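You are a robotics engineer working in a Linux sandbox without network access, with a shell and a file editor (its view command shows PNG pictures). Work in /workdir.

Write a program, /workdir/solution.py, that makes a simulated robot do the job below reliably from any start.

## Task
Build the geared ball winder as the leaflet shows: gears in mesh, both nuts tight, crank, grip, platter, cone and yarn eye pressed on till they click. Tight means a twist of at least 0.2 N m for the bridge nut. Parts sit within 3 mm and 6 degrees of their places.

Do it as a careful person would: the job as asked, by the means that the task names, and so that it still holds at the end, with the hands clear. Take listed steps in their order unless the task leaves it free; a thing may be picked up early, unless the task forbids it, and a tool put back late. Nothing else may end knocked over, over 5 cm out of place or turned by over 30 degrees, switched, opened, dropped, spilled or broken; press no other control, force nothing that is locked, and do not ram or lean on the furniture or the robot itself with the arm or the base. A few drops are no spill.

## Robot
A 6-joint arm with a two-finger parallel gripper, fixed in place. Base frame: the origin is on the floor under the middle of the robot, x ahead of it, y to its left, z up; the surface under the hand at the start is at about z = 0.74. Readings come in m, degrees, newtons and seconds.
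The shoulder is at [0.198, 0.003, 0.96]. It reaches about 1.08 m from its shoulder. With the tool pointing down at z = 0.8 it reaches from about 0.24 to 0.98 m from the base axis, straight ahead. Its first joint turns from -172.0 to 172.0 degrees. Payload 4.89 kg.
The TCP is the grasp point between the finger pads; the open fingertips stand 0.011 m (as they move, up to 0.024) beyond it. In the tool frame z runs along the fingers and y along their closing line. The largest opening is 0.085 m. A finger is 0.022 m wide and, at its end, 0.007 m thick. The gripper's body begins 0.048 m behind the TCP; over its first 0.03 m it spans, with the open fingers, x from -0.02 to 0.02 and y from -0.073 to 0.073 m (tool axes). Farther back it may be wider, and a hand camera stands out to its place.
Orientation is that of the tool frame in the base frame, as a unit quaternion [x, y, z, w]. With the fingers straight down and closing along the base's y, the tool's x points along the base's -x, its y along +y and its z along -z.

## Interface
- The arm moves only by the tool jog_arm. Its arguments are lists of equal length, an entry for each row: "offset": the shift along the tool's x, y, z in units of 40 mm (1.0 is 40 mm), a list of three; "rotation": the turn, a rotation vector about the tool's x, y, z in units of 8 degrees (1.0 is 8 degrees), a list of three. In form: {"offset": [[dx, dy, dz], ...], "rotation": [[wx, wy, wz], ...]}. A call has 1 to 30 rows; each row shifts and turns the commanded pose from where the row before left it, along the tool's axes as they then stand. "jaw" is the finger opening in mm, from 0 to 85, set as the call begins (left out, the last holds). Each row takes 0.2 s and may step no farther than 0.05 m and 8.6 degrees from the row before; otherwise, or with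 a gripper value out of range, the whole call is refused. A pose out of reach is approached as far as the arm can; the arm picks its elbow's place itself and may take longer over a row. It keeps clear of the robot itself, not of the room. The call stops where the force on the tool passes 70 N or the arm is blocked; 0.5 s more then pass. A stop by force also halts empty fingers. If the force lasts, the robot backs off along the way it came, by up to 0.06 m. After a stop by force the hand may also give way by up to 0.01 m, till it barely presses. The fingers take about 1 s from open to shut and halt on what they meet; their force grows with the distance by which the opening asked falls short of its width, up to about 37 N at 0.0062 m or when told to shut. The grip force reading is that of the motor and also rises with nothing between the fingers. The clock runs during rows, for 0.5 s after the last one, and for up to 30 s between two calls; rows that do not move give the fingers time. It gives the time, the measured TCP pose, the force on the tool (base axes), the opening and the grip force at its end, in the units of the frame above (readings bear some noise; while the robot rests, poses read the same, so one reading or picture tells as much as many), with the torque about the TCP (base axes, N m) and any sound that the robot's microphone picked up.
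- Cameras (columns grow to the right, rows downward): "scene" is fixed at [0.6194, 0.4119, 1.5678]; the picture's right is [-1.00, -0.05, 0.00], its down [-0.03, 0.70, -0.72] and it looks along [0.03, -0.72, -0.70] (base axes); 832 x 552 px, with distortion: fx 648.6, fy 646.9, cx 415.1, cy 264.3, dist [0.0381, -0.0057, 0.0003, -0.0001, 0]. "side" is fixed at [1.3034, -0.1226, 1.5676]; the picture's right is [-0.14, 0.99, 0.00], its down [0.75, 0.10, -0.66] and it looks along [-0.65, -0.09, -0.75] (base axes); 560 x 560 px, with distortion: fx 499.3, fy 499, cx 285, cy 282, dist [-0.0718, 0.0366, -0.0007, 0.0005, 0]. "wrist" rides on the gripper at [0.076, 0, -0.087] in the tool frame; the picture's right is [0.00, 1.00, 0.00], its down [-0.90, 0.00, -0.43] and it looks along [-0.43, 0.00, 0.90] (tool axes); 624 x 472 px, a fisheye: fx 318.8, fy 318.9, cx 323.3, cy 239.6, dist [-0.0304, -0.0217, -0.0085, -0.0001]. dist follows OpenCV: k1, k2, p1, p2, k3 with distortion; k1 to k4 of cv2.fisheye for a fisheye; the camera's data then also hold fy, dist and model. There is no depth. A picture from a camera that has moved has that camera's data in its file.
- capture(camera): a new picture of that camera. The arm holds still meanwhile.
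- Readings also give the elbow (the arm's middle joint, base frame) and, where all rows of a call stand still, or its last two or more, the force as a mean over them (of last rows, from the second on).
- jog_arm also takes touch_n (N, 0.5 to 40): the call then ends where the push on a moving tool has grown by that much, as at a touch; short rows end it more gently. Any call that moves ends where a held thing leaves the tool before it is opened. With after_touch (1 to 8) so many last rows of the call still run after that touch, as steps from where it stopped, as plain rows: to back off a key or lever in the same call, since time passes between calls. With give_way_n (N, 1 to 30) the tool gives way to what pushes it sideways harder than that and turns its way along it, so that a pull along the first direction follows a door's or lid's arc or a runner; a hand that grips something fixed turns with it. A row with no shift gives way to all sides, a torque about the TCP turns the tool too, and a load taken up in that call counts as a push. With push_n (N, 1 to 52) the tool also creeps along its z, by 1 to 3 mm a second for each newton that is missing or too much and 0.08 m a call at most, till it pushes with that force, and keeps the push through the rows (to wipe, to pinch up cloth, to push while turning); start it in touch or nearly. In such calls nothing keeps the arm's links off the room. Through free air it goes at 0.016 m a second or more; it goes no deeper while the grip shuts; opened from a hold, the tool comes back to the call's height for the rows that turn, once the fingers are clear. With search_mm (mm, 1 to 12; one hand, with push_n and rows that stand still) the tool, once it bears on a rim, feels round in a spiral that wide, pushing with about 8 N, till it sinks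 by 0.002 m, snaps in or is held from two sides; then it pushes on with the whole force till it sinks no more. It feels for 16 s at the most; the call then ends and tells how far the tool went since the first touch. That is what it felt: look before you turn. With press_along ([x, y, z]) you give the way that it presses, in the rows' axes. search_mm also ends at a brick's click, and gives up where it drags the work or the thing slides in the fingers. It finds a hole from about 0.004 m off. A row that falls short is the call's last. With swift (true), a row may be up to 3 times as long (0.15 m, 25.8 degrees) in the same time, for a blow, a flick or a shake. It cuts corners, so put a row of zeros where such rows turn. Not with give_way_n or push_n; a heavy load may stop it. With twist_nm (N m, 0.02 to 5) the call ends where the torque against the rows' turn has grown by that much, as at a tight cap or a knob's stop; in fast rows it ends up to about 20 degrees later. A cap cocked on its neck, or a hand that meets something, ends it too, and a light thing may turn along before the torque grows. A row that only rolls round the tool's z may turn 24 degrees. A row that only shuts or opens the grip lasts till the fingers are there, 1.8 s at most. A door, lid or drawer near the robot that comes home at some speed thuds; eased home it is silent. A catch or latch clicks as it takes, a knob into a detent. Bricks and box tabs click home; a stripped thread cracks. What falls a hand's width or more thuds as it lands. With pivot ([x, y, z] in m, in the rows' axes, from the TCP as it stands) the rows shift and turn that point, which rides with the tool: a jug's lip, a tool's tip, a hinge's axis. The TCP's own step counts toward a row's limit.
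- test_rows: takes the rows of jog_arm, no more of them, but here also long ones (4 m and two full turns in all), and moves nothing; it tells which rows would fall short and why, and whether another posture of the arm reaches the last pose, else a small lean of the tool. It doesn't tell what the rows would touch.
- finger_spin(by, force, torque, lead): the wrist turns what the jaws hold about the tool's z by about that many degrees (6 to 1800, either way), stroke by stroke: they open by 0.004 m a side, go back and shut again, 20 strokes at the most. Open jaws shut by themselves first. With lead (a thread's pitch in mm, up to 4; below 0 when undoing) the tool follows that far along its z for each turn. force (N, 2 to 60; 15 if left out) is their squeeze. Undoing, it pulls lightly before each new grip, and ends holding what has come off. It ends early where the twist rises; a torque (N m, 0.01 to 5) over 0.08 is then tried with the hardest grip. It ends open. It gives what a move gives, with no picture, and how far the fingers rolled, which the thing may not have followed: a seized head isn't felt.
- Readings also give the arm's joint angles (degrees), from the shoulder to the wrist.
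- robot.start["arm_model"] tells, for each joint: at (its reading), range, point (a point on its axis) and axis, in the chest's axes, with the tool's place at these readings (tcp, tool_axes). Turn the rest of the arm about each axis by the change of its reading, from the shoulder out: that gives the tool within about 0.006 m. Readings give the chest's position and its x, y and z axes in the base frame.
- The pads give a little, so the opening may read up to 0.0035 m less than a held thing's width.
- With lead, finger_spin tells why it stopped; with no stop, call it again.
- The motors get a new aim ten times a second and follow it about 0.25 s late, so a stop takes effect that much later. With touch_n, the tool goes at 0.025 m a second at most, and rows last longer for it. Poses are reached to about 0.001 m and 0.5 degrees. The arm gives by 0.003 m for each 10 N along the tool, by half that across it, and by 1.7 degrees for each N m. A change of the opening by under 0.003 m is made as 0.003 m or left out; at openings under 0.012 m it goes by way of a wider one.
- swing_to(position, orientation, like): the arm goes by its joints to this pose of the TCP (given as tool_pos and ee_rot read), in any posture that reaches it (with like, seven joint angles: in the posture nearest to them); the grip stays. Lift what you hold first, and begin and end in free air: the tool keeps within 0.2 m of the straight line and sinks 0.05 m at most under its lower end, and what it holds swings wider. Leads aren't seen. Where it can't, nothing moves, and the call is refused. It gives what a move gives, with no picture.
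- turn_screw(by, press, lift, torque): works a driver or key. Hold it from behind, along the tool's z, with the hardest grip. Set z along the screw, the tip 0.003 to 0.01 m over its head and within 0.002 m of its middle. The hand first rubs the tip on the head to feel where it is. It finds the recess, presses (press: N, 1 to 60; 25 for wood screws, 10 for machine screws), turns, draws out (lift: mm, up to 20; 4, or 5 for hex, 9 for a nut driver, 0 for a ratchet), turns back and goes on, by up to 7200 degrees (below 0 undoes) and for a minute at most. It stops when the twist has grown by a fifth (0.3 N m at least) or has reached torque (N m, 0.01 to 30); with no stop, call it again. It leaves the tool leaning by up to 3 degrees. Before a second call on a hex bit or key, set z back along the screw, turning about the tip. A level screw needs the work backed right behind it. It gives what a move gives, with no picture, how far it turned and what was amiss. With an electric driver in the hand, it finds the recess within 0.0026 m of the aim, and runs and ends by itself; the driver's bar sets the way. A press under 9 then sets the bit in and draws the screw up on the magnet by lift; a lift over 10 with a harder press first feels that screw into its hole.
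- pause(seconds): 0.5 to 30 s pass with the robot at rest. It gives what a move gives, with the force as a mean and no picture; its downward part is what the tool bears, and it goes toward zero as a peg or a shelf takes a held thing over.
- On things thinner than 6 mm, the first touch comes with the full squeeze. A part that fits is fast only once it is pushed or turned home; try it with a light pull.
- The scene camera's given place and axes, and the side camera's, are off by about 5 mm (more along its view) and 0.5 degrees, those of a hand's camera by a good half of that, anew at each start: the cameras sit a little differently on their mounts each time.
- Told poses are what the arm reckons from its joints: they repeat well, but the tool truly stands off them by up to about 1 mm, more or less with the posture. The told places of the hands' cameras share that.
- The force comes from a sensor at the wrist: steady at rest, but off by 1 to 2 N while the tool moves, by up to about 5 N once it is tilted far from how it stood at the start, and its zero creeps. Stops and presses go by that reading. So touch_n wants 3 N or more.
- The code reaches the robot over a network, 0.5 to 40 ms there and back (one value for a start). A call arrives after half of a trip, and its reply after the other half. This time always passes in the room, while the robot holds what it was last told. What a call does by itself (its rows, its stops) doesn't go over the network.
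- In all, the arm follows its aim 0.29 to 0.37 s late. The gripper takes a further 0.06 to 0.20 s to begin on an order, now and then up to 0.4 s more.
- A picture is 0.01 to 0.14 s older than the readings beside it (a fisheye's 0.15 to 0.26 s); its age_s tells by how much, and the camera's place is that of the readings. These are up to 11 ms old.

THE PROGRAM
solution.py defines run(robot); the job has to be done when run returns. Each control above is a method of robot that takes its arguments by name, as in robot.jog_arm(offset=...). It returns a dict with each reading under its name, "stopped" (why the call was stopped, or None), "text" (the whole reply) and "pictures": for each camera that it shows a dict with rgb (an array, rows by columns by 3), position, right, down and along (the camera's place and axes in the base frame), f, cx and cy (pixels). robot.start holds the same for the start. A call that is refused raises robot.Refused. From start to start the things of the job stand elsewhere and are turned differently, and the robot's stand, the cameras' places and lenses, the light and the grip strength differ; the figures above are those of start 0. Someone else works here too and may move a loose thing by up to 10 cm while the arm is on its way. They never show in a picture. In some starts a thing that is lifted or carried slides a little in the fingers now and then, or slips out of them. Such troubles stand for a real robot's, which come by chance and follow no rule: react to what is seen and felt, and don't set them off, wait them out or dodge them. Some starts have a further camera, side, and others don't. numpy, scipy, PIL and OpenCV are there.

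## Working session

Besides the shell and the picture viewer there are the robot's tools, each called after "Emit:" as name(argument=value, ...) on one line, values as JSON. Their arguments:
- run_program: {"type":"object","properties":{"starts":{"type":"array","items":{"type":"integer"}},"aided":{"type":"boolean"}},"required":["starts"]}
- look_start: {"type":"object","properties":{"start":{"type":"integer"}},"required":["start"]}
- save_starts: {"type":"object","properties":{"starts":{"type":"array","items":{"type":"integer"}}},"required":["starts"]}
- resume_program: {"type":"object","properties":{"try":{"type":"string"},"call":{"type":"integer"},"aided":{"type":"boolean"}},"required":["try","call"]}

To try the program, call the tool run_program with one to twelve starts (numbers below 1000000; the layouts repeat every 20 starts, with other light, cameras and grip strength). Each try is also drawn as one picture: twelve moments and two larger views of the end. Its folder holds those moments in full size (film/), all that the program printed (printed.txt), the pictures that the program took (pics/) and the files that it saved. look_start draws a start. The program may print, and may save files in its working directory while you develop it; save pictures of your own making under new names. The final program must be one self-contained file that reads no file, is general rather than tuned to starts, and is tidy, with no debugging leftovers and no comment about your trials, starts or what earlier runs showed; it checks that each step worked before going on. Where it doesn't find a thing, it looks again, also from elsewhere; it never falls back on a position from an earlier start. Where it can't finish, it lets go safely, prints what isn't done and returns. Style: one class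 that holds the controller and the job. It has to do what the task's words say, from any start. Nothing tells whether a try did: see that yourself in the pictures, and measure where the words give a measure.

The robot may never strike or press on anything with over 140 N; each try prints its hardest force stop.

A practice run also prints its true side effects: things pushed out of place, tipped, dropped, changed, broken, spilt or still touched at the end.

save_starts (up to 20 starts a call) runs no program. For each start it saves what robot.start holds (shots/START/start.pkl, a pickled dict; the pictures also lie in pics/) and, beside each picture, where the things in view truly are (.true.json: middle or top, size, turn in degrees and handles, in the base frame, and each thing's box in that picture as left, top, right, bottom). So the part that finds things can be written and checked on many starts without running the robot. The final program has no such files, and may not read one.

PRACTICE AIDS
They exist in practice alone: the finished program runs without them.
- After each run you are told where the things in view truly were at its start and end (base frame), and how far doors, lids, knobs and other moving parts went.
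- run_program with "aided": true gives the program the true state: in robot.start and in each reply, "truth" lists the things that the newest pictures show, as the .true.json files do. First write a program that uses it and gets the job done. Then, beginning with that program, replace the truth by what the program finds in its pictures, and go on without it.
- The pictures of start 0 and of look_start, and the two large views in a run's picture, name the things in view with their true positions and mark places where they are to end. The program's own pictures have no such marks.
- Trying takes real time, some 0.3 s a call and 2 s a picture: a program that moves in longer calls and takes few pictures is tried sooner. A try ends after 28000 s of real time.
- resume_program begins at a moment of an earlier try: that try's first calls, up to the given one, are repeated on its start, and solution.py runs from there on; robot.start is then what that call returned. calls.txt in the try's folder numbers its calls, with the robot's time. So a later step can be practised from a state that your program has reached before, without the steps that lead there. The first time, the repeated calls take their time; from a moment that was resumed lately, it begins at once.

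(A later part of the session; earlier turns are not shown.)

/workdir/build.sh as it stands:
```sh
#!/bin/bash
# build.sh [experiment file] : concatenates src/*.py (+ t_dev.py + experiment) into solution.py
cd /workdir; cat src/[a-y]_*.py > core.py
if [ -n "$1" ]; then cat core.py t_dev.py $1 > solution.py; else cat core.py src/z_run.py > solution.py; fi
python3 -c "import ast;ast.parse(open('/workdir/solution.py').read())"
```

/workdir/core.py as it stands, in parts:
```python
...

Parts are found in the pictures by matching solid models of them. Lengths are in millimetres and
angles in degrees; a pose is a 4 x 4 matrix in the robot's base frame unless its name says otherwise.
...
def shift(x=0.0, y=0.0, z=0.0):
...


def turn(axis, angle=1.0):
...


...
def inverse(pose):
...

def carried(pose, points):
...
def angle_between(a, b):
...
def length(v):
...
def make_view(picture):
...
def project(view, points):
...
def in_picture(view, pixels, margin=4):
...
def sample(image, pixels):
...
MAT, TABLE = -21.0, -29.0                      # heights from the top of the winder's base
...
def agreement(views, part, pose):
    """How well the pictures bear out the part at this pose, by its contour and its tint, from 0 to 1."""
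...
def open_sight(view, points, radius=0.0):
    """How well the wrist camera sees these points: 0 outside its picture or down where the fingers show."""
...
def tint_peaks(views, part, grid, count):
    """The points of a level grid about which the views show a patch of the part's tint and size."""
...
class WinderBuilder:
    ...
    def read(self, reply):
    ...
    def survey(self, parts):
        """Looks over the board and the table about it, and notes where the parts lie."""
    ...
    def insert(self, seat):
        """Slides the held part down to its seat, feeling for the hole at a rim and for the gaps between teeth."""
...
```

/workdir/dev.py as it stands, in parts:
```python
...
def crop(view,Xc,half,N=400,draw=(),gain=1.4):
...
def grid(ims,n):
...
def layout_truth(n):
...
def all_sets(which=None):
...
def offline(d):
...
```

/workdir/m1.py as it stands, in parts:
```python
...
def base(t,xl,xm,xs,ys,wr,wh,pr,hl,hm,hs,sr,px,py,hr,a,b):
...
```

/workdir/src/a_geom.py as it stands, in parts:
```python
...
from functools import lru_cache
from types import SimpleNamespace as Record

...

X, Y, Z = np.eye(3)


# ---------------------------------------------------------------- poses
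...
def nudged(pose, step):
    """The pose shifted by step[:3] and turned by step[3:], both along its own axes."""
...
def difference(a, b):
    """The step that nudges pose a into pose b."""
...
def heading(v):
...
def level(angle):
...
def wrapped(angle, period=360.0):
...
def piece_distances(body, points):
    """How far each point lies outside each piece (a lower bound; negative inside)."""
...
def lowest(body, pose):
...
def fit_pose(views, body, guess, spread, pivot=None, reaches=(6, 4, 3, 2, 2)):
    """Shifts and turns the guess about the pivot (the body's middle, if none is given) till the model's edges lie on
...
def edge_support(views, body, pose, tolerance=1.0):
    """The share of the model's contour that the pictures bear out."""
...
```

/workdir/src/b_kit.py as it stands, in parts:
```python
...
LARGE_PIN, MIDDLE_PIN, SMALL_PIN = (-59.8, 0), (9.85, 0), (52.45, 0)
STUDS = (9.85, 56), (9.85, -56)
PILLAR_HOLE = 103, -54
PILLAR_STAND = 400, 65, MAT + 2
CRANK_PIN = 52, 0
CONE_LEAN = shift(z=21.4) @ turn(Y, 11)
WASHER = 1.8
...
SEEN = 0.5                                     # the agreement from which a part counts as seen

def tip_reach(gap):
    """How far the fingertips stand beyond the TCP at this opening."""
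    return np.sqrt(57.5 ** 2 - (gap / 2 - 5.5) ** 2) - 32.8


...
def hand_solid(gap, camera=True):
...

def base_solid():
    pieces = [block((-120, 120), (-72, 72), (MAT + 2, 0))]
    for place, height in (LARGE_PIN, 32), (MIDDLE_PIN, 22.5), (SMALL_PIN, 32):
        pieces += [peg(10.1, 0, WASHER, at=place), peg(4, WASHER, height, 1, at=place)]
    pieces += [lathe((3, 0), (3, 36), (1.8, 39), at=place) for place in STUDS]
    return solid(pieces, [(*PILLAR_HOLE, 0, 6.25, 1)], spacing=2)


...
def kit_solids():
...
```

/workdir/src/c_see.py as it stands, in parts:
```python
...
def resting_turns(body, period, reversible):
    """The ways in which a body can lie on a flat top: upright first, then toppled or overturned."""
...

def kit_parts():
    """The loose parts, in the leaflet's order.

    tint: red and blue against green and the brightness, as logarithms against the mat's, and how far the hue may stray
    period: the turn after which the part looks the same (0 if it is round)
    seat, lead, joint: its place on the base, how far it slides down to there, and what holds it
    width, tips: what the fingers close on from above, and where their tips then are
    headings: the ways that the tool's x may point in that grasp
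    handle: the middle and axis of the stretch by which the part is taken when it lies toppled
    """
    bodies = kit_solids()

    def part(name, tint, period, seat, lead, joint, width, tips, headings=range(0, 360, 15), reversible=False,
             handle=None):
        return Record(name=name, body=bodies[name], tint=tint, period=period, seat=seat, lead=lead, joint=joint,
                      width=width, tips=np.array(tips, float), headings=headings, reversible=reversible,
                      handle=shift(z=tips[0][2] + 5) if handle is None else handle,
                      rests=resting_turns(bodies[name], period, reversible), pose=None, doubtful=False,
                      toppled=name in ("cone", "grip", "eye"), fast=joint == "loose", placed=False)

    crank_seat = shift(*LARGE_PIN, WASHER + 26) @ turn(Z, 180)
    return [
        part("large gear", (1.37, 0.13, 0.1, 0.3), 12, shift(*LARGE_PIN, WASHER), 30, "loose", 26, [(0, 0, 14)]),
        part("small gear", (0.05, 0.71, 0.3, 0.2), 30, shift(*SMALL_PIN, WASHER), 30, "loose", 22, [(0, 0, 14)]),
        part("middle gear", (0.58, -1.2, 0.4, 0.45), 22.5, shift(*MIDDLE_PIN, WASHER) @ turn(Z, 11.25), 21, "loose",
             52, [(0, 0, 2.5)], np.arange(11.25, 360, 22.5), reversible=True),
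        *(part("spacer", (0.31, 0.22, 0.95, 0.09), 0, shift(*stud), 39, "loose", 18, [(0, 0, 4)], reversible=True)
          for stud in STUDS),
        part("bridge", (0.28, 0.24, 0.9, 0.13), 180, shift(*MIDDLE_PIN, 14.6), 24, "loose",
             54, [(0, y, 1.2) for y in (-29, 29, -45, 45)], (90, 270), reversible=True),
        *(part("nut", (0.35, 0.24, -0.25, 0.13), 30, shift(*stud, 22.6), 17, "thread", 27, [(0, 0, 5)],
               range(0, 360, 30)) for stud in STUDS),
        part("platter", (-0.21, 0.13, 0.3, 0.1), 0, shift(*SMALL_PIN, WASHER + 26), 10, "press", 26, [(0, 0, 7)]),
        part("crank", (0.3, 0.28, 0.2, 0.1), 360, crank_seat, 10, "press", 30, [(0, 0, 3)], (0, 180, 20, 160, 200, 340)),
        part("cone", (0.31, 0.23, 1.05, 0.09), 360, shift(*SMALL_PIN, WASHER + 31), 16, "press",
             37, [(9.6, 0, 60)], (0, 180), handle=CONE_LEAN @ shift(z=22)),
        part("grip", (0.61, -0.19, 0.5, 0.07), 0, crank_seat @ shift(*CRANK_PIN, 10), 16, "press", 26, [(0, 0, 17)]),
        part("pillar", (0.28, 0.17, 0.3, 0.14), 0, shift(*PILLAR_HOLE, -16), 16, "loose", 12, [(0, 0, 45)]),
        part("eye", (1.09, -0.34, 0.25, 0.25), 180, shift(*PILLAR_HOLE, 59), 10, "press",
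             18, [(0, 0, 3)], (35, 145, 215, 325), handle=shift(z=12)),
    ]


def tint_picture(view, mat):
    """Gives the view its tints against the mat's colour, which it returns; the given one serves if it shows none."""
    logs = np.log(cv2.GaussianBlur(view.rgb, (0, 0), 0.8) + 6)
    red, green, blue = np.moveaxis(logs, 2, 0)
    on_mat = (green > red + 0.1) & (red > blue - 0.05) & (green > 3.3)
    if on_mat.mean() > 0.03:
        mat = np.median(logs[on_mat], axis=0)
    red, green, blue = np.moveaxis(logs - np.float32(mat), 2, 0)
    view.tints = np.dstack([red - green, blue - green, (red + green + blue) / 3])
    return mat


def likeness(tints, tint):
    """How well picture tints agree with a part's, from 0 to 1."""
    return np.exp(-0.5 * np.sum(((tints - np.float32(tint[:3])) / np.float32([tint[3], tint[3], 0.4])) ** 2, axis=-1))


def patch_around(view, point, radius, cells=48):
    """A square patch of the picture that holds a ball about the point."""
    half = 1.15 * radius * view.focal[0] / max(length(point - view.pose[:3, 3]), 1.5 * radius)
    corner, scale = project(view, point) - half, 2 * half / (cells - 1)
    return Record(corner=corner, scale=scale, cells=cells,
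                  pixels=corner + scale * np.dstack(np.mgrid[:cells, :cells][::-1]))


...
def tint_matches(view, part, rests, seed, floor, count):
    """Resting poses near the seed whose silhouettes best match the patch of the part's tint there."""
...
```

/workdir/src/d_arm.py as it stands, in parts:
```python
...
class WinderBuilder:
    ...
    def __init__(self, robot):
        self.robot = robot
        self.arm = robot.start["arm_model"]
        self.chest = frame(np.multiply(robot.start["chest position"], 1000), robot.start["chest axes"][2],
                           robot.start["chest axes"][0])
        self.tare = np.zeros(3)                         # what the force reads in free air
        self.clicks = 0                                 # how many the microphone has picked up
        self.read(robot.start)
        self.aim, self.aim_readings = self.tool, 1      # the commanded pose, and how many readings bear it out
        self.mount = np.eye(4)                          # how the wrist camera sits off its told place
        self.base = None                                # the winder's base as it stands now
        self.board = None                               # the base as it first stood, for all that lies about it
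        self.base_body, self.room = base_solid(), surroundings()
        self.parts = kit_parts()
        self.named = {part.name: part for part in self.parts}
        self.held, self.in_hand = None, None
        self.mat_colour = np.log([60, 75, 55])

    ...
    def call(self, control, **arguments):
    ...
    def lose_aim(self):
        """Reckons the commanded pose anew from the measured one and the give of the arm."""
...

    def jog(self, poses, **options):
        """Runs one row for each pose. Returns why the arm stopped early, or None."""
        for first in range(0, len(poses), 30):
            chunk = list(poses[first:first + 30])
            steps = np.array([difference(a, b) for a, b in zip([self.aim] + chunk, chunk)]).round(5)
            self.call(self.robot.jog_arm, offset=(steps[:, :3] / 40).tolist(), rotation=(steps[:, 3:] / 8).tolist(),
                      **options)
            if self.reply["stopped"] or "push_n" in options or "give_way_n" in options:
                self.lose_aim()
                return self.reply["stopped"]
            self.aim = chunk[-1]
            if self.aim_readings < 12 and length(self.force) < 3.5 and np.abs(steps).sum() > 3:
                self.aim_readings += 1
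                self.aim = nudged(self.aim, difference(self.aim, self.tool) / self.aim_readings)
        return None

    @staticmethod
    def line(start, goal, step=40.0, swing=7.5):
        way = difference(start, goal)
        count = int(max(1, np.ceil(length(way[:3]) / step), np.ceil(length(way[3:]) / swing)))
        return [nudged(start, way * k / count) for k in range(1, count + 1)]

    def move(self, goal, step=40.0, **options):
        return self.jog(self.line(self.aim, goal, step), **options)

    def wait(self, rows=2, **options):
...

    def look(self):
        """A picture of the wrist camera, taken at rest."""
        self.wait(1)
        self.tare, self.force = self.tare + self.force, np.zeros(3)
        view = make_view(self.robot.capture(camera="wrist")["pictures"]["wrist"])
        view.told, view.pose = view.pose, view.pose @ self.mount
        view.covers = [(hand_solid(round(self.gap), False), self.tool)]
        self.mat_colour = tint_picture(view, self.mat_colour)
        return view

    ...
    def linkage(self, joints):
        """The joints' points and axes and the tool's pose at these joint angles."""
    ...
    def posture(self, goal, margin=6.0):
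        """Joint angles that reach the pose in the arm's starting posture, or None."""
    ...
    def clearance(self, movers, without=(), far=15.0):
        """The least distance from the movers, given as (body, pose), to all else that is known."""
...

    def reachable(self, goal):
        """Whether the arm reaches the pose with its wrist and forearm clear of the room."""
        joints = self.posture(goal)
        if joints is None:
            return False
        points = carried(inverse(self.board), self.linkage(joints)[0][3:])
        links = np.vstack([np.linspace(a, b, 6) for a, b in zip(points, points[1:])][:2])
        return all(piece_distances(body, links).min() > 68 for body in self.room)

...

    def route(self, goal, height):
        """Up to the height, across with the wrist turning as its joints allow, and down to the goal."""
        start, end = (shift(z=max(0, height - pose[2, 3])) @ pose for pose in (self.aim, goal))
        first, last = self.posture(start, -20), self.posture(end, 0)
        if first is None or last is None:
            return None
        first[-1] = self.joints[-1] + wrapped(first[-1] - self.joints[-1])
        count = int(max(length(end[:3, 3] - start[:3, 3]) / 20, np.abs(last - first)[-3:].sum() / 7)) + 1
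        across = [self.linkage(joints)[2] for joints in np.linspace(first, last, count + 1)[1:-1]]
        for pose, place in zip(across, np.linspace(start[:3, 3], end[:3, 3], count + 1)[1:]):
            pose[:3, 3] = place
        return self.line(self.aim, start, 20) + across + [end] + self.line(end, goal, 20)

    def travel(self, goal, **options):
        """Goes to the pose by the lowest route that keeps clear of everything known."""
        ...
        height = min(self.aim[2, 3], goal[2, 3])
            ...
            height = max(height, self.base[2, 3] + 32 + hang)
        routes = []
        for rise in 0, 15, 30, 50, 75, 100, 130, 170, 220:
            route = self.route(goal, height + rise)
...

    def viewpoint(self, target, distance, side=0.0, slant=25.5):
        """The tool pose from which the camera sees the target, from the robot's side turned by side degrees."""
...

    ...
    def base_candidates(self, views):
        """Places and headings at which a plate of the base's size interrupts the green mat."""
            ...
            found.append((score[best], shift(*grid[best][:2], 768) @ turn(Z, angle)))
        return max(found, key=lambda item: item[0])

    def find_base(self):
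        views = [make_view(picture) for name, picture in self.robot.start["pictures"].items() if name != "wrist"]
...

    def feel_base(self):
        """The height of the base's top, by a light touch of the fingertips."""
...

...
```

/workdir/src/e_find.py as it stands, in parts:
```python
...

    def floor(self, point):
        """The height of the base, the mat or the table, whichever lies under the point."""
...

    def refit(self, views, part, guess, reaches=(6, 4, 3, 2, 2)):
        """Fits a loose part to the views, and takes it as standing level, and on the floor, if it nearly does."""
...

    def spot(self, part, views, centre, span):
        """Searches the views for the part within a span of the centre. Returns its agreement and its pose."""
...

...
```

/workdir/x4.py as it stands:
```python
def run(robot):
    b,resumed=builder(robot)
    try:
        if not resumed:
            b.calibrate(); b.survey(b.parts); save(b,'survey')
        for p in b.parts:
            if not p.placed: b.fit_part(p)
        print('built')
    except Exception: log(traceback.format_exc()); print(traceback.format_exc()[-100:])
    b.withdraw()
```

```bash
cd /workdir && rm -rf src_bak2 && cp -r src src_bak2 && python3 - <<'E'
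import re
def sub(f,a,b,n=1):
    s=open(f).read(); assert s.count(a)>=1,(f,a); open(f,'w').write(s.replace(a,b) if n==0 else s.replace(a,b,n))
f='src/c_see.py'
s=open(f).read()
i=s.index('def kit_parts():'); j=s.index('def tint_picture')
s=s[:i]+'''def kit_parts():
    """The loose parts, in the leaflet's order.

    period: the turn after which the part looks the same (0 if it is round)
    seat, lead, joint: its place on the base, how far it slides down to there, and what holds it
    width, tips: what the fingers close on from above, and where their tips then are
    headings: the ways that the tool's x may point in that grasp
    handle: the middle and axis of the stretch by which the part is taken when it lies toppled
    """
    bodies = kit_solids()

    def part(name, period, seat, lead, joint, width, tips, headings=range(0, 360, 15), reversible=False,
             handle=None):
        return Record(name=name, body=bodies[name], tint=TINTS[name], period=period, seat=seat, lead=lead, joint=joint,
                      width=width, tips=np.array(tips, float), headings=headings, reversible=reversible,
                      handle=shift(z=tips[0][2] + 5) if handle is None else handle,
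                      rests=resting_turns(bodies[name], period, reversible), pose=None, doubtful=False,
                      toppled=name in ("cone", "grip", "eye"), fast=joint == "loose", placed=False)

    crank_seat = shift(*LARGE_PIN, WASHER + 26) @ turn(Z, 180)
    return [
        part("large gear", 12, shift(*LARGE_PIN, WASHER), 30, "loose", 26, [(0, 0, 14)]),
        part("small gear", 30, shift(*SMALL_PIN, WASHER), 30, "loose", 22, [(0, 0, 14)]),
        part("middle gear", 22.5, shift(*MIDDLE_PIN, WASHER) @ turn(Z, 11.25), 21, "loose",
             52, [(0, 0, 2.5)], np.arange(11.25, 360, 22.5), reversible=True),
        *(part("spacer", 0, shift(*stud), 39, "loose", 18, [(0, 0, 4)], reversible=True)
          for stud in STUDS),
        part("bridge", 180, shift(*MIDDLE_PIN, 14.6), 24, "loose",
             54, [(0, y, 1.2) for y in (-29, 29, -45, 45)], (90, 270), reversible=True),
        *(part("nut", 30, shift(*stud, 22.6), 17, "thread", 27, [(0, 0, 5)],
               range(0, 360, 30)) for stud in STUDS),
        part("platter", 0, shift(*SMALL_PIN, WASHER + 26), 10, "press", 26, [(0, 0, 7)]),
        part("crank", 360, crank_seat, 10, "press", 30, [(0, 0, 3)], (0, 180, 20, 160, 200, 340)),
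        part("cone", 360, shift(*SMALL_PIN, WASHER + 31), 16, "press",
             37, [(9.6, 0, 60)], (0, 180), handle=CONE_LEAN @ shift(z=22)),
        part("grip", 0, crank_seat @ shift(*CRANK_PIN, 10), 16, "press", 26, [(0, 0, 17)]),
        part("pillar", 0, shift(*PILLAR_HOLE, -16), 16, "loose", 12, [(0, 0, 45)]),
        part("eye", 180, shift(*PILLAR_HOLE, 59), 10, "press",
             18, [(0, 0, 3)], (35, 145, 215, 325), handle=shift(z=12)),
    ]


'''+s[j:]
i=s.index('def likeness'); j=s.index('def patch_around')
s=s[:i]+'''def likeness(tints, tint):
    """How well picture tints agree with a part's, from 0 to 1."""
    deep, pale, spread, brightness = tint
    way, off = np.float32(pale) - np.float32(deep), tints[..., :2] - np.float32(deep)
    off = off - way * np.clip(off @ way / (way @ way), 0, 1)[..., None]
    return np.exp(-0.5 * (np.sum(off * off, axis=-1) / spread ** 2 + ((tints[..., 2] - brightness) / 0.45) ** 2))


'''+s[j:]
open(f,'w').write(s)
sub('src/b_kit.py','''

def tip_reach''','''
# Each part's colour as logarithms against the mat's: its hue (red and blue against green) in the shade and in glare,
# how far the hue may stray, and its brightness.
TINTS = {
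    "large gear": ((1.65, 0.05), (0.85, 0.2), 0.15, 0.1),
    "small gear": ((-0.25, 0.85), (0.12, 0.58), 0.12, 0.15),
    "middle gear": ((0.6, -1.9), (0.45, -0.35), 0.13, 0.43),
    "spacer": ((0.31, 0.2), (0.24, 0.24), 0.08, 0.93),
    "bridge": ((0.31, 0.2), (0.24, 0.24), 0.09, 1.0),
    "nut": ((0.25, 0.15), (0.35, 0.25), 0.11, -0.3),
    "platter": ((-0.35, 0.13), (-0.08, 0.14), 0.07, 0.33),
    "crank": ((0.25, 0.29), (0.3, 0.27), 0.08, 0.25),
    "cone": ((0.33, 0.2), (0.26, 0.25), 0.08, 1.07),
    "grip": ((0.67, -0.28), (0.52, -0.05), 0.07, 0.5),
    "pillar": ((0.5, -0.1), (0.26, 0.25), 0.09, 0.25),
    "eye": ((1.2, -0.65), (0.88, -0.02), 0.15, 0.27),
}


def tip_reach''')
E
cat > d8.py <<'E'
# offline survey on all sets: d8.py [starts...]
exec(open('/workdir/dev.py').read())
which=[int(a) for a in sys.argv[1:]]
for n,d in all_sets(which):
    b=offline(d); t0=time.time(); scores={}
    _spot=b.spot
    def spot(part,*a,**k):
        r=_spot(part,*a,**k); scores[id(part)]=r[0]; return r
    b.spot=spot
    b.survey(b.parts); out=[]
    for p in b.parts:
        ts=[t for t in d.truth if t.name==p.name]; sc=scores.get(id(p),9)
        if p.pose is None: out.append(f'{p.name} NONE {sc:.2f}'); continue
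        if not ts: continue
        c=carried(p.pose,p.body.middle); t=min(ts,key=lambda t:length(t.centre-c)); e=length(t.centre-c); dt=angle_between(p.pose[:3,2],Z)-t.tilt
        if e>4.5 or abs(dt)>8: out.append(f'{p.name} BAD e{e:.0f} dt{dt:.0f} {sc:.2f}')
        elif sc<0.58: out.append(f'{p.name} {sc:.2f}')
    print(n,f'{time.time()-t0:.0f}s','; '.join(out),flush=True)
E
./build.sh x4.py; export OMP_NUM_THREADS=1; (python3 d8.py 0 1 2 3 4 5 6 8 10 > v/o1.txt 2>&1 & python3 d8.py 11 14 17 19 25 29 36 47 51 58 > v/o2.txt 2>&1; wait); cat v/o1.txt v/o2.txt
```

```text
0 28s 
1 31s pillar BAD e533 dt89 0.69
2 24s 
3 33s cone BAD e184 dt13 0.46
4 18s pillar NONE 0.29
5 49s small gear 0.53; spacer BAD e657 dt91 0.40; crank 0.56; grip BAD e6 dt-22 0.63; pillar NONE 0.27
6 27s 
8 27s bridge BAD e5 dt5 0.78
10 25s 
11 29s 
14 32s cone NONE 0.37
17 38s small gear 0.56; nut 0.57; cone NONE 0.35; pillar NONE 0.31
19 21s small gear 0.56; grip BAD e360 dt-97 0.40
25 23s grip BAD e87 dt-21 0.41; pillar NONE 0.28
29 25s small gear 0.57; grip BAD e5 dt-1 0.91
36 33s small gear 0.51; nut 0.42; crank 0.58; pillar BAD e139 dt90 0.44
47 27s 
51 30s small gear 0.57; pillar NONE 0.27
58 32s small gear 0.56; nut 0.56; pillar BAD e227 dt90 0.74
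```

```bash
cd /workdir && cat > d9.py <<'E'
# d9.py name n...: crops at the true place with fits
exec(open('/workdir/dev.py').read())
name=sys.argv[1]; T=pickle.load(open('v/true_fits.pkl','rb')); ims=[]
for n,d in all_sets([int(a) for a in sys.argv[2:]]):
    b=offline(d); p=b.named[name]; o=[o for o in T if o['n']==n and o['name']==name]
    t=[t for t in d.truth if t.name==name][0]
    near=sorted(d.survey,key=lambda v:-open_sight(v,t.centre,p.body.radius))[:3]
    steps=[np.arange(-e,e+1,3.0) for e in (640,320)]
    g=np.dstack([*np.meshgrid(*steps),np.zeros((len(steps[1]),len(steps[0])))]); g=carried(b.board,g+(0,-10,MAT+12))
    seeds=tint_peaks(d.survey,p,g,30)
    print(n,carried(inverse(b.base),t.centre).round(),t.tilt,[(round(x['sup'],2),round(agreement(near,p,x['pose']),2)) for x in o],[int(length((s-t.centre)[:2])) for s in seeds])
    for v in near[:2]: ims.append(crop(v,t.centre,75,300,[(p.body,o[0]['pose'])] if o and v is near[1] else []))
cv2.imwrite('v/a.png',grid(ims,4))
E
python3 d9.py cone 3 10 14 17 0 19
```

```text
0 [583. -34. -10.] 104 [(0.95, 0.85)] [2, 961, 956, 168, 797, 501, 674, 265, 280, 516, 186, 494, 440, 685, 556, 613, 654, 520, 600, 706, 735, 756, 1247, 623, 198]
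3 [386. 225.  -7.] 92 [(0.94, 0.87)] [21, 771, 792, 161, 232, 216, 195, 265, 552, 108, 338, 392, 420, 451, 350, 633, 622, 359, 1038]
10 [454. 192.  -9.] 102 [(0.92, 0.87)] [848, 834, 20, 91, 142, 138, 599, 189, 259, 411, 341, 268, 567, 475, 393, 401, 265, 397, 433, 628, 518, 548, 1028, 1192, 1144, 960, 222]
14 [415. 132.  -2.] 84 [] [91, 10, 803, 791, 192, 540, 213, 516, 339, 420, 399, 588, 1002, 829, 1070, 605, 584, 716, 346]
17 [371. 144.  -4.] 100 [] [138, 757, 745, 20, 501, 229, 296, 377, 174, 474, 336, 369, 231, 409, 1084, 936, 787, 539, 156]
19 [ 342. -160.    2.] 89 [(0.89, 0.86)] [315, 727, 746, 6, 334, 375, 323, 462, 451, 386, 347, 280, 483, 428, 596, 487, 284, 198, 144, 523, 134, 460, 840, 359, 605, 308, 123]
```

View /workdir/v/a.png

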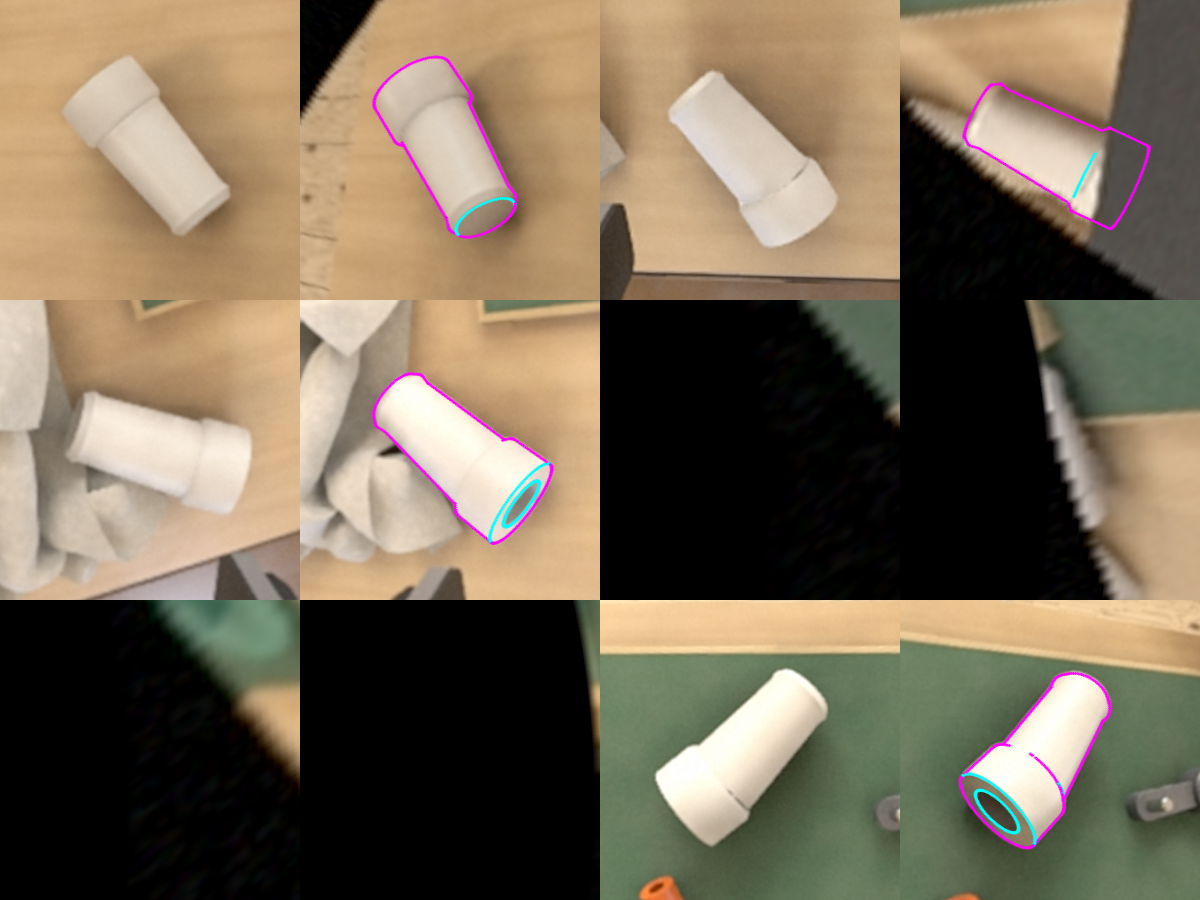

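```bash
cd /workdir && cat > d10.py <<'E'
exec(open('/workdir/dev.py').read())
ims=[]
for n in map(int,sys.argv[2:]):
    s=pickle.load(open(f'shots/{n}/start.pkl','rb')); t=[t for t in layout_truth(n) if t.name==sys.argv[1]][0]
    v=make_view(s['pictures']['wrist']); 
    if not in_picture(v,project(v,t.centre),60): v=make_view(s['pictures']['scene'])
    im=crop(v,t.centre,130,300); cv2.putText(im,str(n),(5,20),0,.7,(0,0,255),2); ims.append(im)
cv2.imwrite('v/a.png',grid(ims,4))
E
python3 d10.py cone 3 10 14 17 0 9 16 18; python3 - <<'E'
import json,glob
for n in (3,10,14,17):
    seen=set()
    for f in glob.glob(f'/workdir/shots/{n}/pics/*.true.json'):
        for t in json.load(open(f))['things']:
            if t['name'] not in seen and not any(k in t['name'] for k in('gear','spacer','nut','crank','grip','platter','eye','pillar')):
                seen.add(t['name']); print(n,t['name'],t.get('centre') or t.get('top'),t.get('size'))
E
```

```text
3 winding cone [0.425, -0.751, 0.761] [0.052, 0.046, 0.087]
3 ball winder base [0.537, -0.318, 0.777] [0.24, 0.144, 0.059]
3 ball winder kit board [0.506, -0.286, 0.753] [0.88, 0.35, 0.026]
10 winding cone [0.388, -0.809, 0.759] [0.052, 0.046, 0.087]
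10 ball winder kit board [0.541, -0.322, 0.753] [0.88, 0.35, 0.026]
10 ball winder base [0.573, -0.353, 0.777] [0.24, 0.144, 0.059]
14 winding cone [0.477, -0.705, 0.767] [0.052, 0.046, 0.087]
14 ball winder kit board [0.647, -0.286, 0.753] [0.88, 0.35, 0.026]
14 ball winder base [0.679, -0.318, 0.777] [0.24, 0.144, 0.059]
17 winding cone [0.447, -0.682, 0.765] [0.052, 0.046, 0.087]
```

View /workdir/v/a.png

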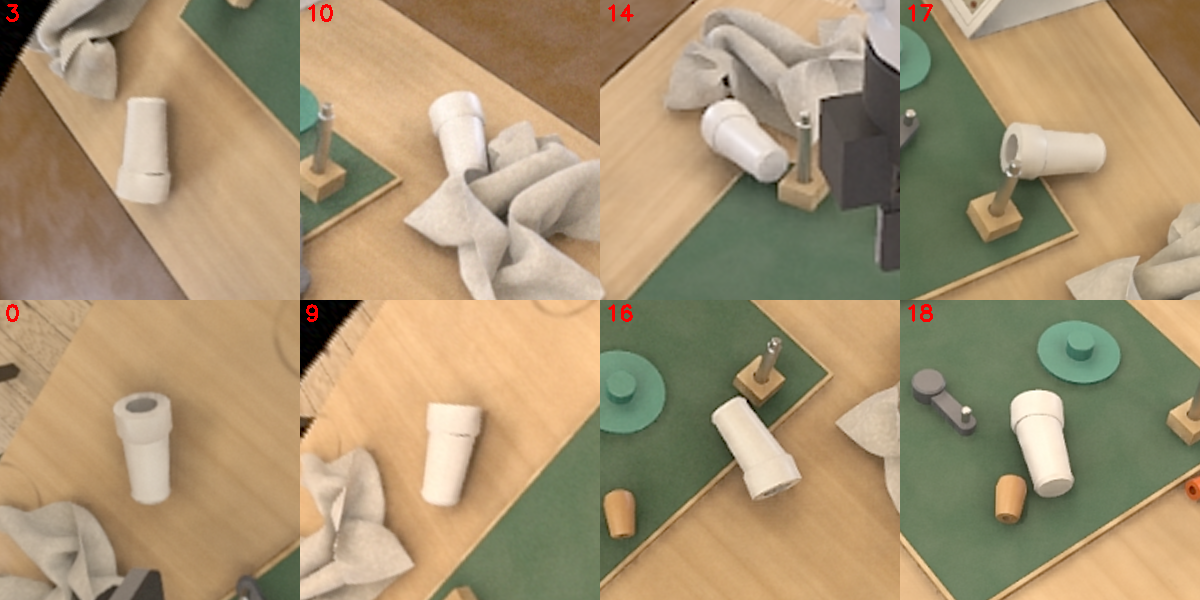

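```bash
cd /workdir && cat > d11.py <<'E'
# floor tints
exec(open('/workdir/dev.py').read())
for n,d in all_sets([0,1,3,5,8,10,11,19,36,58]):
    out=[]
    for name,pts in (('table',[(x,y,TABLE) for x in range(-400,400,10) for y in (-235,-245)]+[(x,y,TABLE) for x in(455,465) for y in range(-200,50,5)]),('mat',[(x,y,MAT) for x in range(-400,400,10) for y in (-200,110,-100)])):
        P=carried(d.base,pts); T=[]
        for v in d.survey:
            ok=open_sight(v,P)>0.3; T.append(sample(v.tints,project(v,P)[None])[0][ok])
        T=np.vstack(T); out.append(f'{name} {np.percentile(T,10,axis=0)} {np.median(T,axis=0)} {np.percentile(T,90,axis=0)}')
    print(n,*out)
    if n==10:
        P=carried(d.base,[(x,y,0) for x in range(500,560,4) for y in range(120,180,4)]); T=np.vstack([sample(v.tints,project(v,P)[None])[0][open_sight(v,P)>0.3] for v in d.survey]); print('cloth',np.percentile(T,[10,50,90],axis=0))
E
python3 d11.py; grep -h "< check_hand" runs/01[78]*/log.txt | sed 's/.*agree \([0-9.]*\).*/\1/' | sort -n | awk '{a[NR]=$1}END{print NR,a[1],a[5],a[int(NR*.1)],a[int(NR*.25)],a[int(NR/2)],a[NR]}'
```

```text
0 table [ 0.48 -0.09  0.61] [ 0.49 -0.06  0.69] [ 0.5  -0.04  0.78] mat [-0.05 -0.02 -0.12] [-0.   -0.    0.01] [0.03 0.03 0.12]
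1 table [ 0.47 -0.1   0.6 ] [ 0.49 -0.08  0.74] [ 0.51 -0.05  0.82] mat [-0.05 -0.02 -0.11] [-0.   -0.    0.01] [0.04 0.07 0.14]
3 table [ 0.49 -0.1   0.55] [ 0.51 -0.08  0.72] [ 0.53 -0.06  0.81] mat [-0.04 -0.05 -0.25] [ 0.01  0.   -0.  ] [0.06 0.03 0.12]
5 table [ 0.46 -0.08  0.61] [ 0.48 -0.06  0.71] [ 0.49 -0.03  0.79] mat [-0.03 -0.02 -0.16] [ 0. -0.  0.] [0.05 0.02 0.12]
8 table [ 0.5  -0.1   0.56] [ 0.52 -0.09  0.72] [ 0.55 -0.07  0.82] mat [-0.03 -0.04 -0.19] [ 0.01 -0.   -0.01] [0.05 0.03 0.09]
10 table [ 0.48 -0.1   0.49] [ 0.49 -0.07  0.69] [ 0.51 -0.04  0.8 ] mat [-0.04 -0.03 -0.14] [ 0.    0.   -0.01] [0.04 0.03 0.14]
cloth [[ 0.29  0.12 -0.1 ]
 [ 0.32  0.18  0.79]
 [ 0.35  0.21  0.95]]
11 table [ 0.45 -0.08  0.53] [ 0.47 -0.06  0.74] [ 0.48 -0.03  0.86] mat [-0.07 -0.02 -0.11] [-0.02  0.    0.04] [0.01 0.03 0.16]
19 table [ 0.47 -0.11  0.44] [ 0.49 -0.07  0.75] [ 0.54 -0.03  0.87] mat [-0.03 -0.03 -0.24] [ 0.01 -0.01 -0.02] [0.04 0.02 0.11]
36 table [ 0.47 -0.1   0.51] [ 0.5  -0.08  0.71] [ 0.52 -0.02  0.87] mat [-0.04 -0.03 -0.17] [ 0.   -0.    0.01] [0.03 0.02 0.12]
58 table [ 0.48 -0.09  0.54] [ 0.5  -0.06  0.76] [ 0.52 -0.03  0.87] mat [-0.04 -0.03 -0.18] [ 0.01 -0.   -0.01] [0.08 0.04 0.12]
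307 0.03 0.07 0.23 0.42 0.57 0.98
```

```bash
cd /workdir && python3 - <<'E'
def sub(f,a,b):
    s=open(f).read(); assert s.count(a)==1,(f,a,s.count(a)); open(f,'w').write(s.replace(a,b))
def between(f,a,b,new):
    s=open(f).read(); i=s.index(a); j=s.index(b,i) if b else len(s); open(f,'w').write(s[:i]+new+s[j:])
# ---- kit
sub('src/b_kit.py','''    "eye": ((1.2, -0.65), (0.88, -0.02), 0.15, 0.27),
''','''    "eye": ((1.2, -0.65), (0.88, -0.02), 0.15, 0.27),
    "mat or table": ((0, 0), (0.5, -0.07), 0.08, 0.3),
''')
sub('src/b_kit.py','''def base_solid():''','''def pinch(body, tips):
    """What the pads meet on a body, with the middle of the fingertips at this pose in its frame: the width, its
    middle, and how far inside their edges the pads touch."""
    x, y, z = carried(inverse(tips), body.points).T
    inside = np.minimum(11 - np.abs(x), -z)
    y, inside = y[inside > -1.5], inside[inside > -1.5]
    if not len(y):
        return 0.0, 0.0, 0.0
    low, high = y.min(), y.max()
    return high - low, (low + high) / 2, min(inside[y < low + 0.5].max(), inside[y > high - 0.5].max())


def base_solid():''')
between('src/c_see.py','def kit_parts():','def tint_picture','''def kit_parts():
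    """The loose parts, in the leaflet's order.

    period: the turn after which the part looks the same (0 if it is round)
    seat, lead, joint: its place on the base, how far it slides down to there, and what holds it
    width, tips: what the fingers close on from above, and where their tips then are
    headings: the ways that the tool's x may point in that grasp
    handles: the middle, axis and width of the stretches by which it is taken when that grasp cannot be had
    """
    bodies = kit_solids()

    def part(name, period, seat, lead, joint, width, tips, headings=range(0, 360, 15), handles=None):
        body, reversible = bodies[name], name in ("middle gear", "spacer", "bridge")
        foot = body.corners[body.corners[:, 2] < 0.1]
        return Record(name=name, body=body, tint=TINTS[name], period=period, seat=seat, lead=lead, joint=joint,
                      width=width, tips=np.array(tips, float), headings=headings,
                      handles=handles or [(shift(*tip) @ shift(z=5), width) for tip in tips],
                      rests=resting_turns(body, period, reversible), reversible=reversible,
                      tipping=heading((body.middle[2], foot[:, 1].max())), toppled=name in ("cone", "grip", "eye"),
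                      pose=None, doubtful=False, fast=joint == "loose", placed=False)

    crank_seat = shift(*LARGE_PIN, WASHER + 26) @ turn(Z, 180)
    return [
        part("large gear", 12, shift(*LARGE_PIN, WASHER), 30, "loose", 26, [(0, 0, 14)]),
        part("small gear", 30, shift(*SMALL_PIN, WASHER), 30, "loose", 22, [(0, 0, 14)]),
        part("middle gear", 22.5, shift(*MIDDLE_PIN, WASHER) @ turn(Z, 11.25), 21, "loose", 52, [(0, 0, 2.5)],
             np.arange(11.25, 360, 22.5)),
        *(part("spacer", 0, shift(*stud), 39, "loose", 18, [(0, 0, 4)]) for stud in STUDS),
        part("bridge", 180, shift(*MIDDLE_PIN, 14.6), 24, "loose", 54, [(0, y, 1.2) for y in (-29, 29, -45, 45)],
             (90, 270)),
        *(part("nut", 30, shift(*stud, 22.6), 17, "thread", 27, [(0, 0, 5)], range(0, 360, 30)) for stud in STUDS),
        part("platter", 0, shift(*SMALL_PIN, WASHER + 26), 10, "press", 26, [(0, 0, 7)]),
        part("crank", 360, crank_seat, 10, "press", 30, [(0, 0, 3)], (0, 180, 20, 160, 200, 340),
             [(shift(z=8), 30), (shift(36, 0, 6), 17)]),
        part("cone", 360, shift(*SMALL_PIN, WASHER + 31), 16, "press", 37, [(9.6, 0, 60)], (0, 180),
             [(CONE_LEAN @ shift(z=22), 40), (shift(z=13), 46)]),
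        part("grip", 0, crank_seat @ shift(*CRANK_PIN, 10), 16, "press", 26, [(0, 0, 17)],
             handles=[(shift(z=24), 26)]),
        part("pillar", 0, shift(*PILLAR_HOLE, -16), 16, "loose", 12, [(0, 0, 45)]),
        part("eye", 180, shift(*PILLAR_HOLE, 59), 10, "press", 18, [(0, 0, 3)], (35, 145, 215, 325),
             [(shift(z=10), 18)]),
    ]


''')
# ---- arm
f='src/d_arm.py'
sub(f,'''        self.held, self.in_hand = None, None
''','''        self.held, self.grasp = None, None              # a grasp is the tool's pose in the part's frame and a width
        self.close_ups = []                             # the newest close views of a loose part
        self.in_vain = []                               # tool poses at which taking a part has just failed
''')
between(f,'    def jog(self','    @staticmethod\n    def line','''    def rows_to(self, poses):
        steps = np.array([difference(a, b) for a, b in zip([self.aim] + poses, poses)]).round(5)
        return {"offset": (steps[:, :3] / 40).tolist(), "rotation": (steps[:, 3:] / 8).tolist()}

    def jog(self, poses, **options):
        """Runs one row for each pose. Returns why the arm stopped early, or None."""
        for first in range(0, len(poses), 30):
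            chunk = poses[first:first + 30]
            self.call(self.robot.jog_arm, **self.rows_to(chunk), **options)
            if any(reading.startswith("out of reach") for reading in self.reply):
                self.lose_aim()
                raise RuntimeError("the arm does not reach there")
            if self.reply["stopped"] or "push_n" in options:
                self.lose_aim()
                return self.reply["stopped"]
            self.aim = chunk[-1]
        return None

''')
between(f,'    def look(self)','        view = make_view(self.robot.capture','''    def settle(self):
        """Lets the arm come to rest in free air, and renews the force's zero and the reckoned commanded pose."""
        self.wait(1)
        self.tare, self.force = self.tare + self.force, np.zeros(3)
        self.aim_readings += 1
        error = difference(self.aim, self.tool)
        gain = 1.0 if length(error[:3]) > 2.5 else np.maximum(1 / self.aim_readings, (0.4, 0.4, 0.6, 0.4, 0.4, 0.4))
        self.aim = nudged(self.aim, gain * error)

    def look(self):
        """A picture of the wrist camera, taken at rest."""
        self.settle()
''')
between(f,'    def reachable(self','    def route(self','''    def passable(self, route):
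        """Whether the robot's own check lets the arm follow a route; an upright hand needs no such check."""
        if all(angle_between(pose[:3, 2], -Z) < 20 for pose in route):
            return True
        return "would fall short" not in self.robot.test_rows(**self.rows_to(route[::-len(route) // 12][::-1]))

    def reachable(self, goal):
        """Whether the arm reaches the pose with its wrist and forearm clear of the room and of itself."""
        joints = self.posture(goal)
        if joints is None:
            return False
        points = carried(inverse(self.board), self.linkage(joints)[0][3:])
        links = np.vstack([np.linspace(a, b, 6) for a, b in zip(points, points[1:])][:2])
        if any(piece_distances(body, links).min() < 68 for body in self.room):
            return False
        if angle_between(goal[:3, 2], -Z) < 20:
            return True
        route = self.route(goal, goal[2, 3] + 60)
        return route is not None and self.passable(route)

    def held_pose(self, tool=None):
        return (self.tool if tool is None else tool) @ inverse(self.grasp.tool)

    def movers(self, tool):
        return [(hand_solid(round(self.gap)), tool)] + ([(self.held.body, self.held_pose(tool))] if self.held else [])

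''')
between(f,'        routes = []\n','    def viewpoint','''        routes = (self.route(goal, height + rise) for rise in (0, 15, 30, 50, 75, 100, 130, 170, 220))
        best = -np.inf, None
        for route in filter(None, routes):
            room = min(self.clearance(self.movers(pose), far=13.0) for pose in route)
            if room > best[0] and self.passable(route):
                best = room, route
                if room >= needed:
                    break
        if best[0] < min(needed, 1.0):
            raise RuntimeError("no clear way leads there")
        rows = [self.aim]
        for pose, following in zip(best[1], best[1][1:] + [None]):
            step = None if following is None else difference(rows[-1], following)
            if step is None or length(step[:3]) > 42 or length(step[3:]) > 8:
                rows += self.line(rows[-1], pose, 45, 8.4)
        stopped = self.jog(rows[1:], **options)
        if stopped:
            raise RuntimeError(f"the arm was stopped on its way ({stopped})")

''')
between(f,'    def find_base(self)','    def feel_base','''    def sight_base(self):
        """Fits the base to a view from high over where it is thought to be. Returns the view, if it shows the base."""
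        self.travel(self.viewpoint(self.base[:3, 3], 300, slant=10))
        view = self.look()
        centre = self.base_candidates([view])[1]
        poses = [fit_pose([view], self.base_body, centre @ turn(Z, angle), (6, 6, 5, 0, 0, 3),
                          reaches=(12, 8, 6, 4, 3, 2)) for angle in (0, 180)]
        support, pose = max(((edge_support([view], self.base_body, pose), pose) for pose in poses), key=first_of)
        if support < SEEN:
            return None
        self.move_base(pose)
        return view

    def move_base(self, pose):
        """Notes a new pose of the base, and of all that is built on it."""
        for part in self.parts:
            if part.placed:
                part.pose = pose @ inverse(self.base) @ part.pose
        self.base = pose

    def find_base(self):
        views = [make_view(picture) for name, picture in self.robot.start["pictures"].items() if name != "wrist"]
        for attempt in range(4):
            score, self.base = self.base_candidates(views)
            if self.base[:3, 1] @ self.base[:3, 3] < 0:
                self.base = self.base @ turn(Z, 180)
            self.board = self.base
            view = self.sight_base() if score > 0.25 else None
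            if view:
                self.board = self.base
                return view
            self.move(shift(z=max(0, 1120 - self.aim[2, 3])) @ self.aim)
            self.move(turn(Z, (-1) ** attempt * 20 * (attempt + 1)) @ self.aim)
            views = [make_view(self.robot.capture(camera="scene")["pictures"]["scene"]), self.look()]
        raise RuntimeError("the winder's base was not found")

''')
sub(f,'return max(found, key=lambda item: item[0])','return max(found, key=first_of)')
sub('src/a_geom.py','X, Y, Z = np.eye(3)\n','X, Y, Z = np.eye(3)\nfirst_of = itemgetter(0)\n')
sub('src/a_geom.py','from types import','from operator import itemgetter\nfrom types import')
# ---- find
f='src/e_find.py'
between(f,'    def floor(self','    def refit','''    def on_board(self, point):
        x, y, _ = carried(inverse(self.board), point)
        return abs(x) < 440 and -220 < y < 130

    def floor(self, point):
        """The height of the base, the mat or the table, whichever lies under the point."""
        if np.all(np.abs(carried(inverse(self.base), point)[:2]) < (120, 72)):
            return self.base[2, 3]
        return self.board[2, 3] + (MAT if self.on_board(point) else TABLE)

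''')
between(f,'    def spot(self',None,'''    def best_fit(self, views, part, guesses):
        """The agreement and pose of the best of the fits from these guesses that rests on something."""
        best = 0.0, guesses[0]
        for guess in guesses:
            pose = self.refit(views, part, guess)
            if -10 < lowest(part.body, pose) - self.floor(carried(pose, part.body.middle)) < 25:
                best = max(best, (agreement(views, part, pose), pose), key=first_of)
        return best

    def rocked_fit(self, views, part, pose):
        """The best fit from guesses that are tipped from this pose, as a part lies on an edge or on another part."""
        middle = shift(*carried(pose, part.body.middle))
        axes = [level(heading(pose[:3, 2] + 0.1 * pose[:3, 0]) + angle) for angle in (0, 90, 180, 270)]
        return self.best_fit(views, part, [middle @ turn(axis, tip) @ inverse(middle) @ pose
                                           for axis in axes for tip in (12, 26)])

    def spot(self, part, views, centre, span):
        """Searches the views for the part within a span of the centre. Returns (agreement, pose)s, the best first."""
        steps = [np.arange(-extent, extent + 1, 3.0) for extent in span]
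        grid = np.dstack([*np.meshgrid(*steps), np.zeros((len(steps[1]), len(steps[0])))])
        grid = carried(self.board, grid + (*carried(inverse(self.board), centre)[:2], MAT + 12))
        taken = [(other.body, other.pose) for other in self.parts
                 if other is not part and other.pose is not None and not other.doubtful] + [(self.room[-1], self.board)]
        seeds = [seed for seed in tint_peaks(views, part, grid, 20)
                 if all(piece_distances(body, carried(inverse(pose), [seed])).min() > 1 for body, pose in taken)]
        found = []
        for rests, seed in itertools.product([part.rests] if part.toppled else [part.rests[:1], part.rests[1:]],
                                             seeds[:7]):
            ranked = sorted(views, key=lambda view: -open_sight(view, seed, part.body.radius))
            near = [view for view in ranked[:3] if view is ranked[0] or open_sight(view, seed) > 0.3]
            guesses = [guess for view in near[:2]
                       for guess in tint_matches(view, part, rests, seed, self.floor(seed), 1 + min(3, len(rests)))]
            if guesses:
                best = self.best_fit(near, part, guesses)
                if 0.3 < best[0] < 0.7:
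                    best = max(best, self.rocked_fit(near, part, best[1]), key=first_of)
                found.append(best)
                if best[0] > (0.75 if part.toppled else 0.6):
                    break
        return sorted(found, key=first_of, reverse=True)

    def view_from(self, goal):
        """A picture from this tool pose, or None if the hand cannot be brought there."""
        if self.clearance(self.movers(goal)) < 15 or not self.reachable(goal):
            return None
        self.travel(goal, jaw=85)
        return self.look()

    def views_of(self, targets, distance, slant=15.0):
        """A picture of each target that the camera can be brought to, from the board's front if possible."""
        views = []
        for target in targets:
            front = wrapped(heading(-self.board[:3, 1]) - heading(-target))
            ways = (front, slant), (0, slant), (0, 40), (-90, slant), (90, slant)
            views += itertools.islice(filter(None, (self.view_from(self.viewpoint(target, distance, *way))
                                                    for way in ways)), 1)
        return views

    def overview(self, wide=False):
        """Pictures of the board and the table about it; if wide, others that reach farther."""
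        places = [(-130, -130), (-330, -130), (-340, 50), (-130, 40), (110, -130), (150, 40), (330, 50), (360, 190),
                  (500, 170), (500, 20), (490, -130), (320, -130)]
        if wide:
            places = [(x, y) for row, y in enumerate((-260, -80, 100, 250)) for x in range(-480, 641, 160)[::(-1) ** row]
                      if y < 130 or abs(x) > 300]
        return self.views_of(carried(self.board, [(x, y, MAT) for x, y in places]), 250, 25 if wide else 15)

    def survey(self):
        """Notes where all the parts lie. The pillar is first looked for in its stand, when its turn comes."""
        pillar = self.named["pillar"]
        pillar.pose, pillar.doubtful = self.board @ shift(*PILLAR_STAND), True
        views = self.overview()
        for part in sorted(self.parts, key=lambda part: -part.body.radius):
            if part is not pillar:
                found = self.spot(part, views, self.board[:3, 3], (640, 330))
                if found and found[0][0] > SEEN - 0.15:
                    part.pose, part.doubtful = found[0][1], found[0][0] < SEEN

    def close_views(self, point, radius):
        """Two close pictures of a place, from different sides."""
        views, sides = [], []
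        for distance, slant, side in itertools.product((175, 225), (25, 40, 10), (-45, 45, 0, -90, 90, -135, 135)):
            if len(views) < 2 and all(abs(wrapped(side - other)) > 60 for other in sides):
                view = self.view_from(self.viewpoint(point, distance + radius / 2, side, slant))
                if view:
                    views.append(view)
                    sides.append(side)
        return views

    def confirm(self, part, guess):
        """Renews the pose of a loose part from close views, also if it has been moved. Tells whether they show it."""
        part.pose, middle = guess, carried(guess, part.body.middle)
        views = self.close_views(middle, part.body.radius)
        if not views:
            return False
        score, pose = self.best_fit(views, part, [guess])
        if score < 0.7 or part.toppled:
            score, pose = max([(score, pose)] + self.spot(part, views, middle, (130, 130)), key=first_of)
        if score > SEEN:
            part.pose, self.close_ups = pose, views
        return score > SEEN

    def locate(self, part):
        """Makes sure where a loose part lies: close to where it last was, then about there, then all over the table."""
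        searches = [(self.overview, self.board[:3, 3], (640, 330)),
                    (lambda: self.overview(wide=True), self.board[:3, 3], (760, 400))]
        if part.pose is not None:
            if self.confirm(part, part.pose):
                return
            last = carried(part.pose, part.body.middle)
            around_it = [last + 70 * level(angle) for angle in (0, 120, 240)]
            searches.insert(0, (lambda: self.views_of(around_it, 240), last, (200, 200)))
        for pictures, centre, span in searches:
            for score, pose in self.spot(part, pictures(), centre, span)[:3]:
                if score > SEEN / 2 and self.confirm(part, pose):
                    return
        part.pose = None
        raise LookupError(f"the {part.name} was not found")
''')
E
```

```text
(no output)
```

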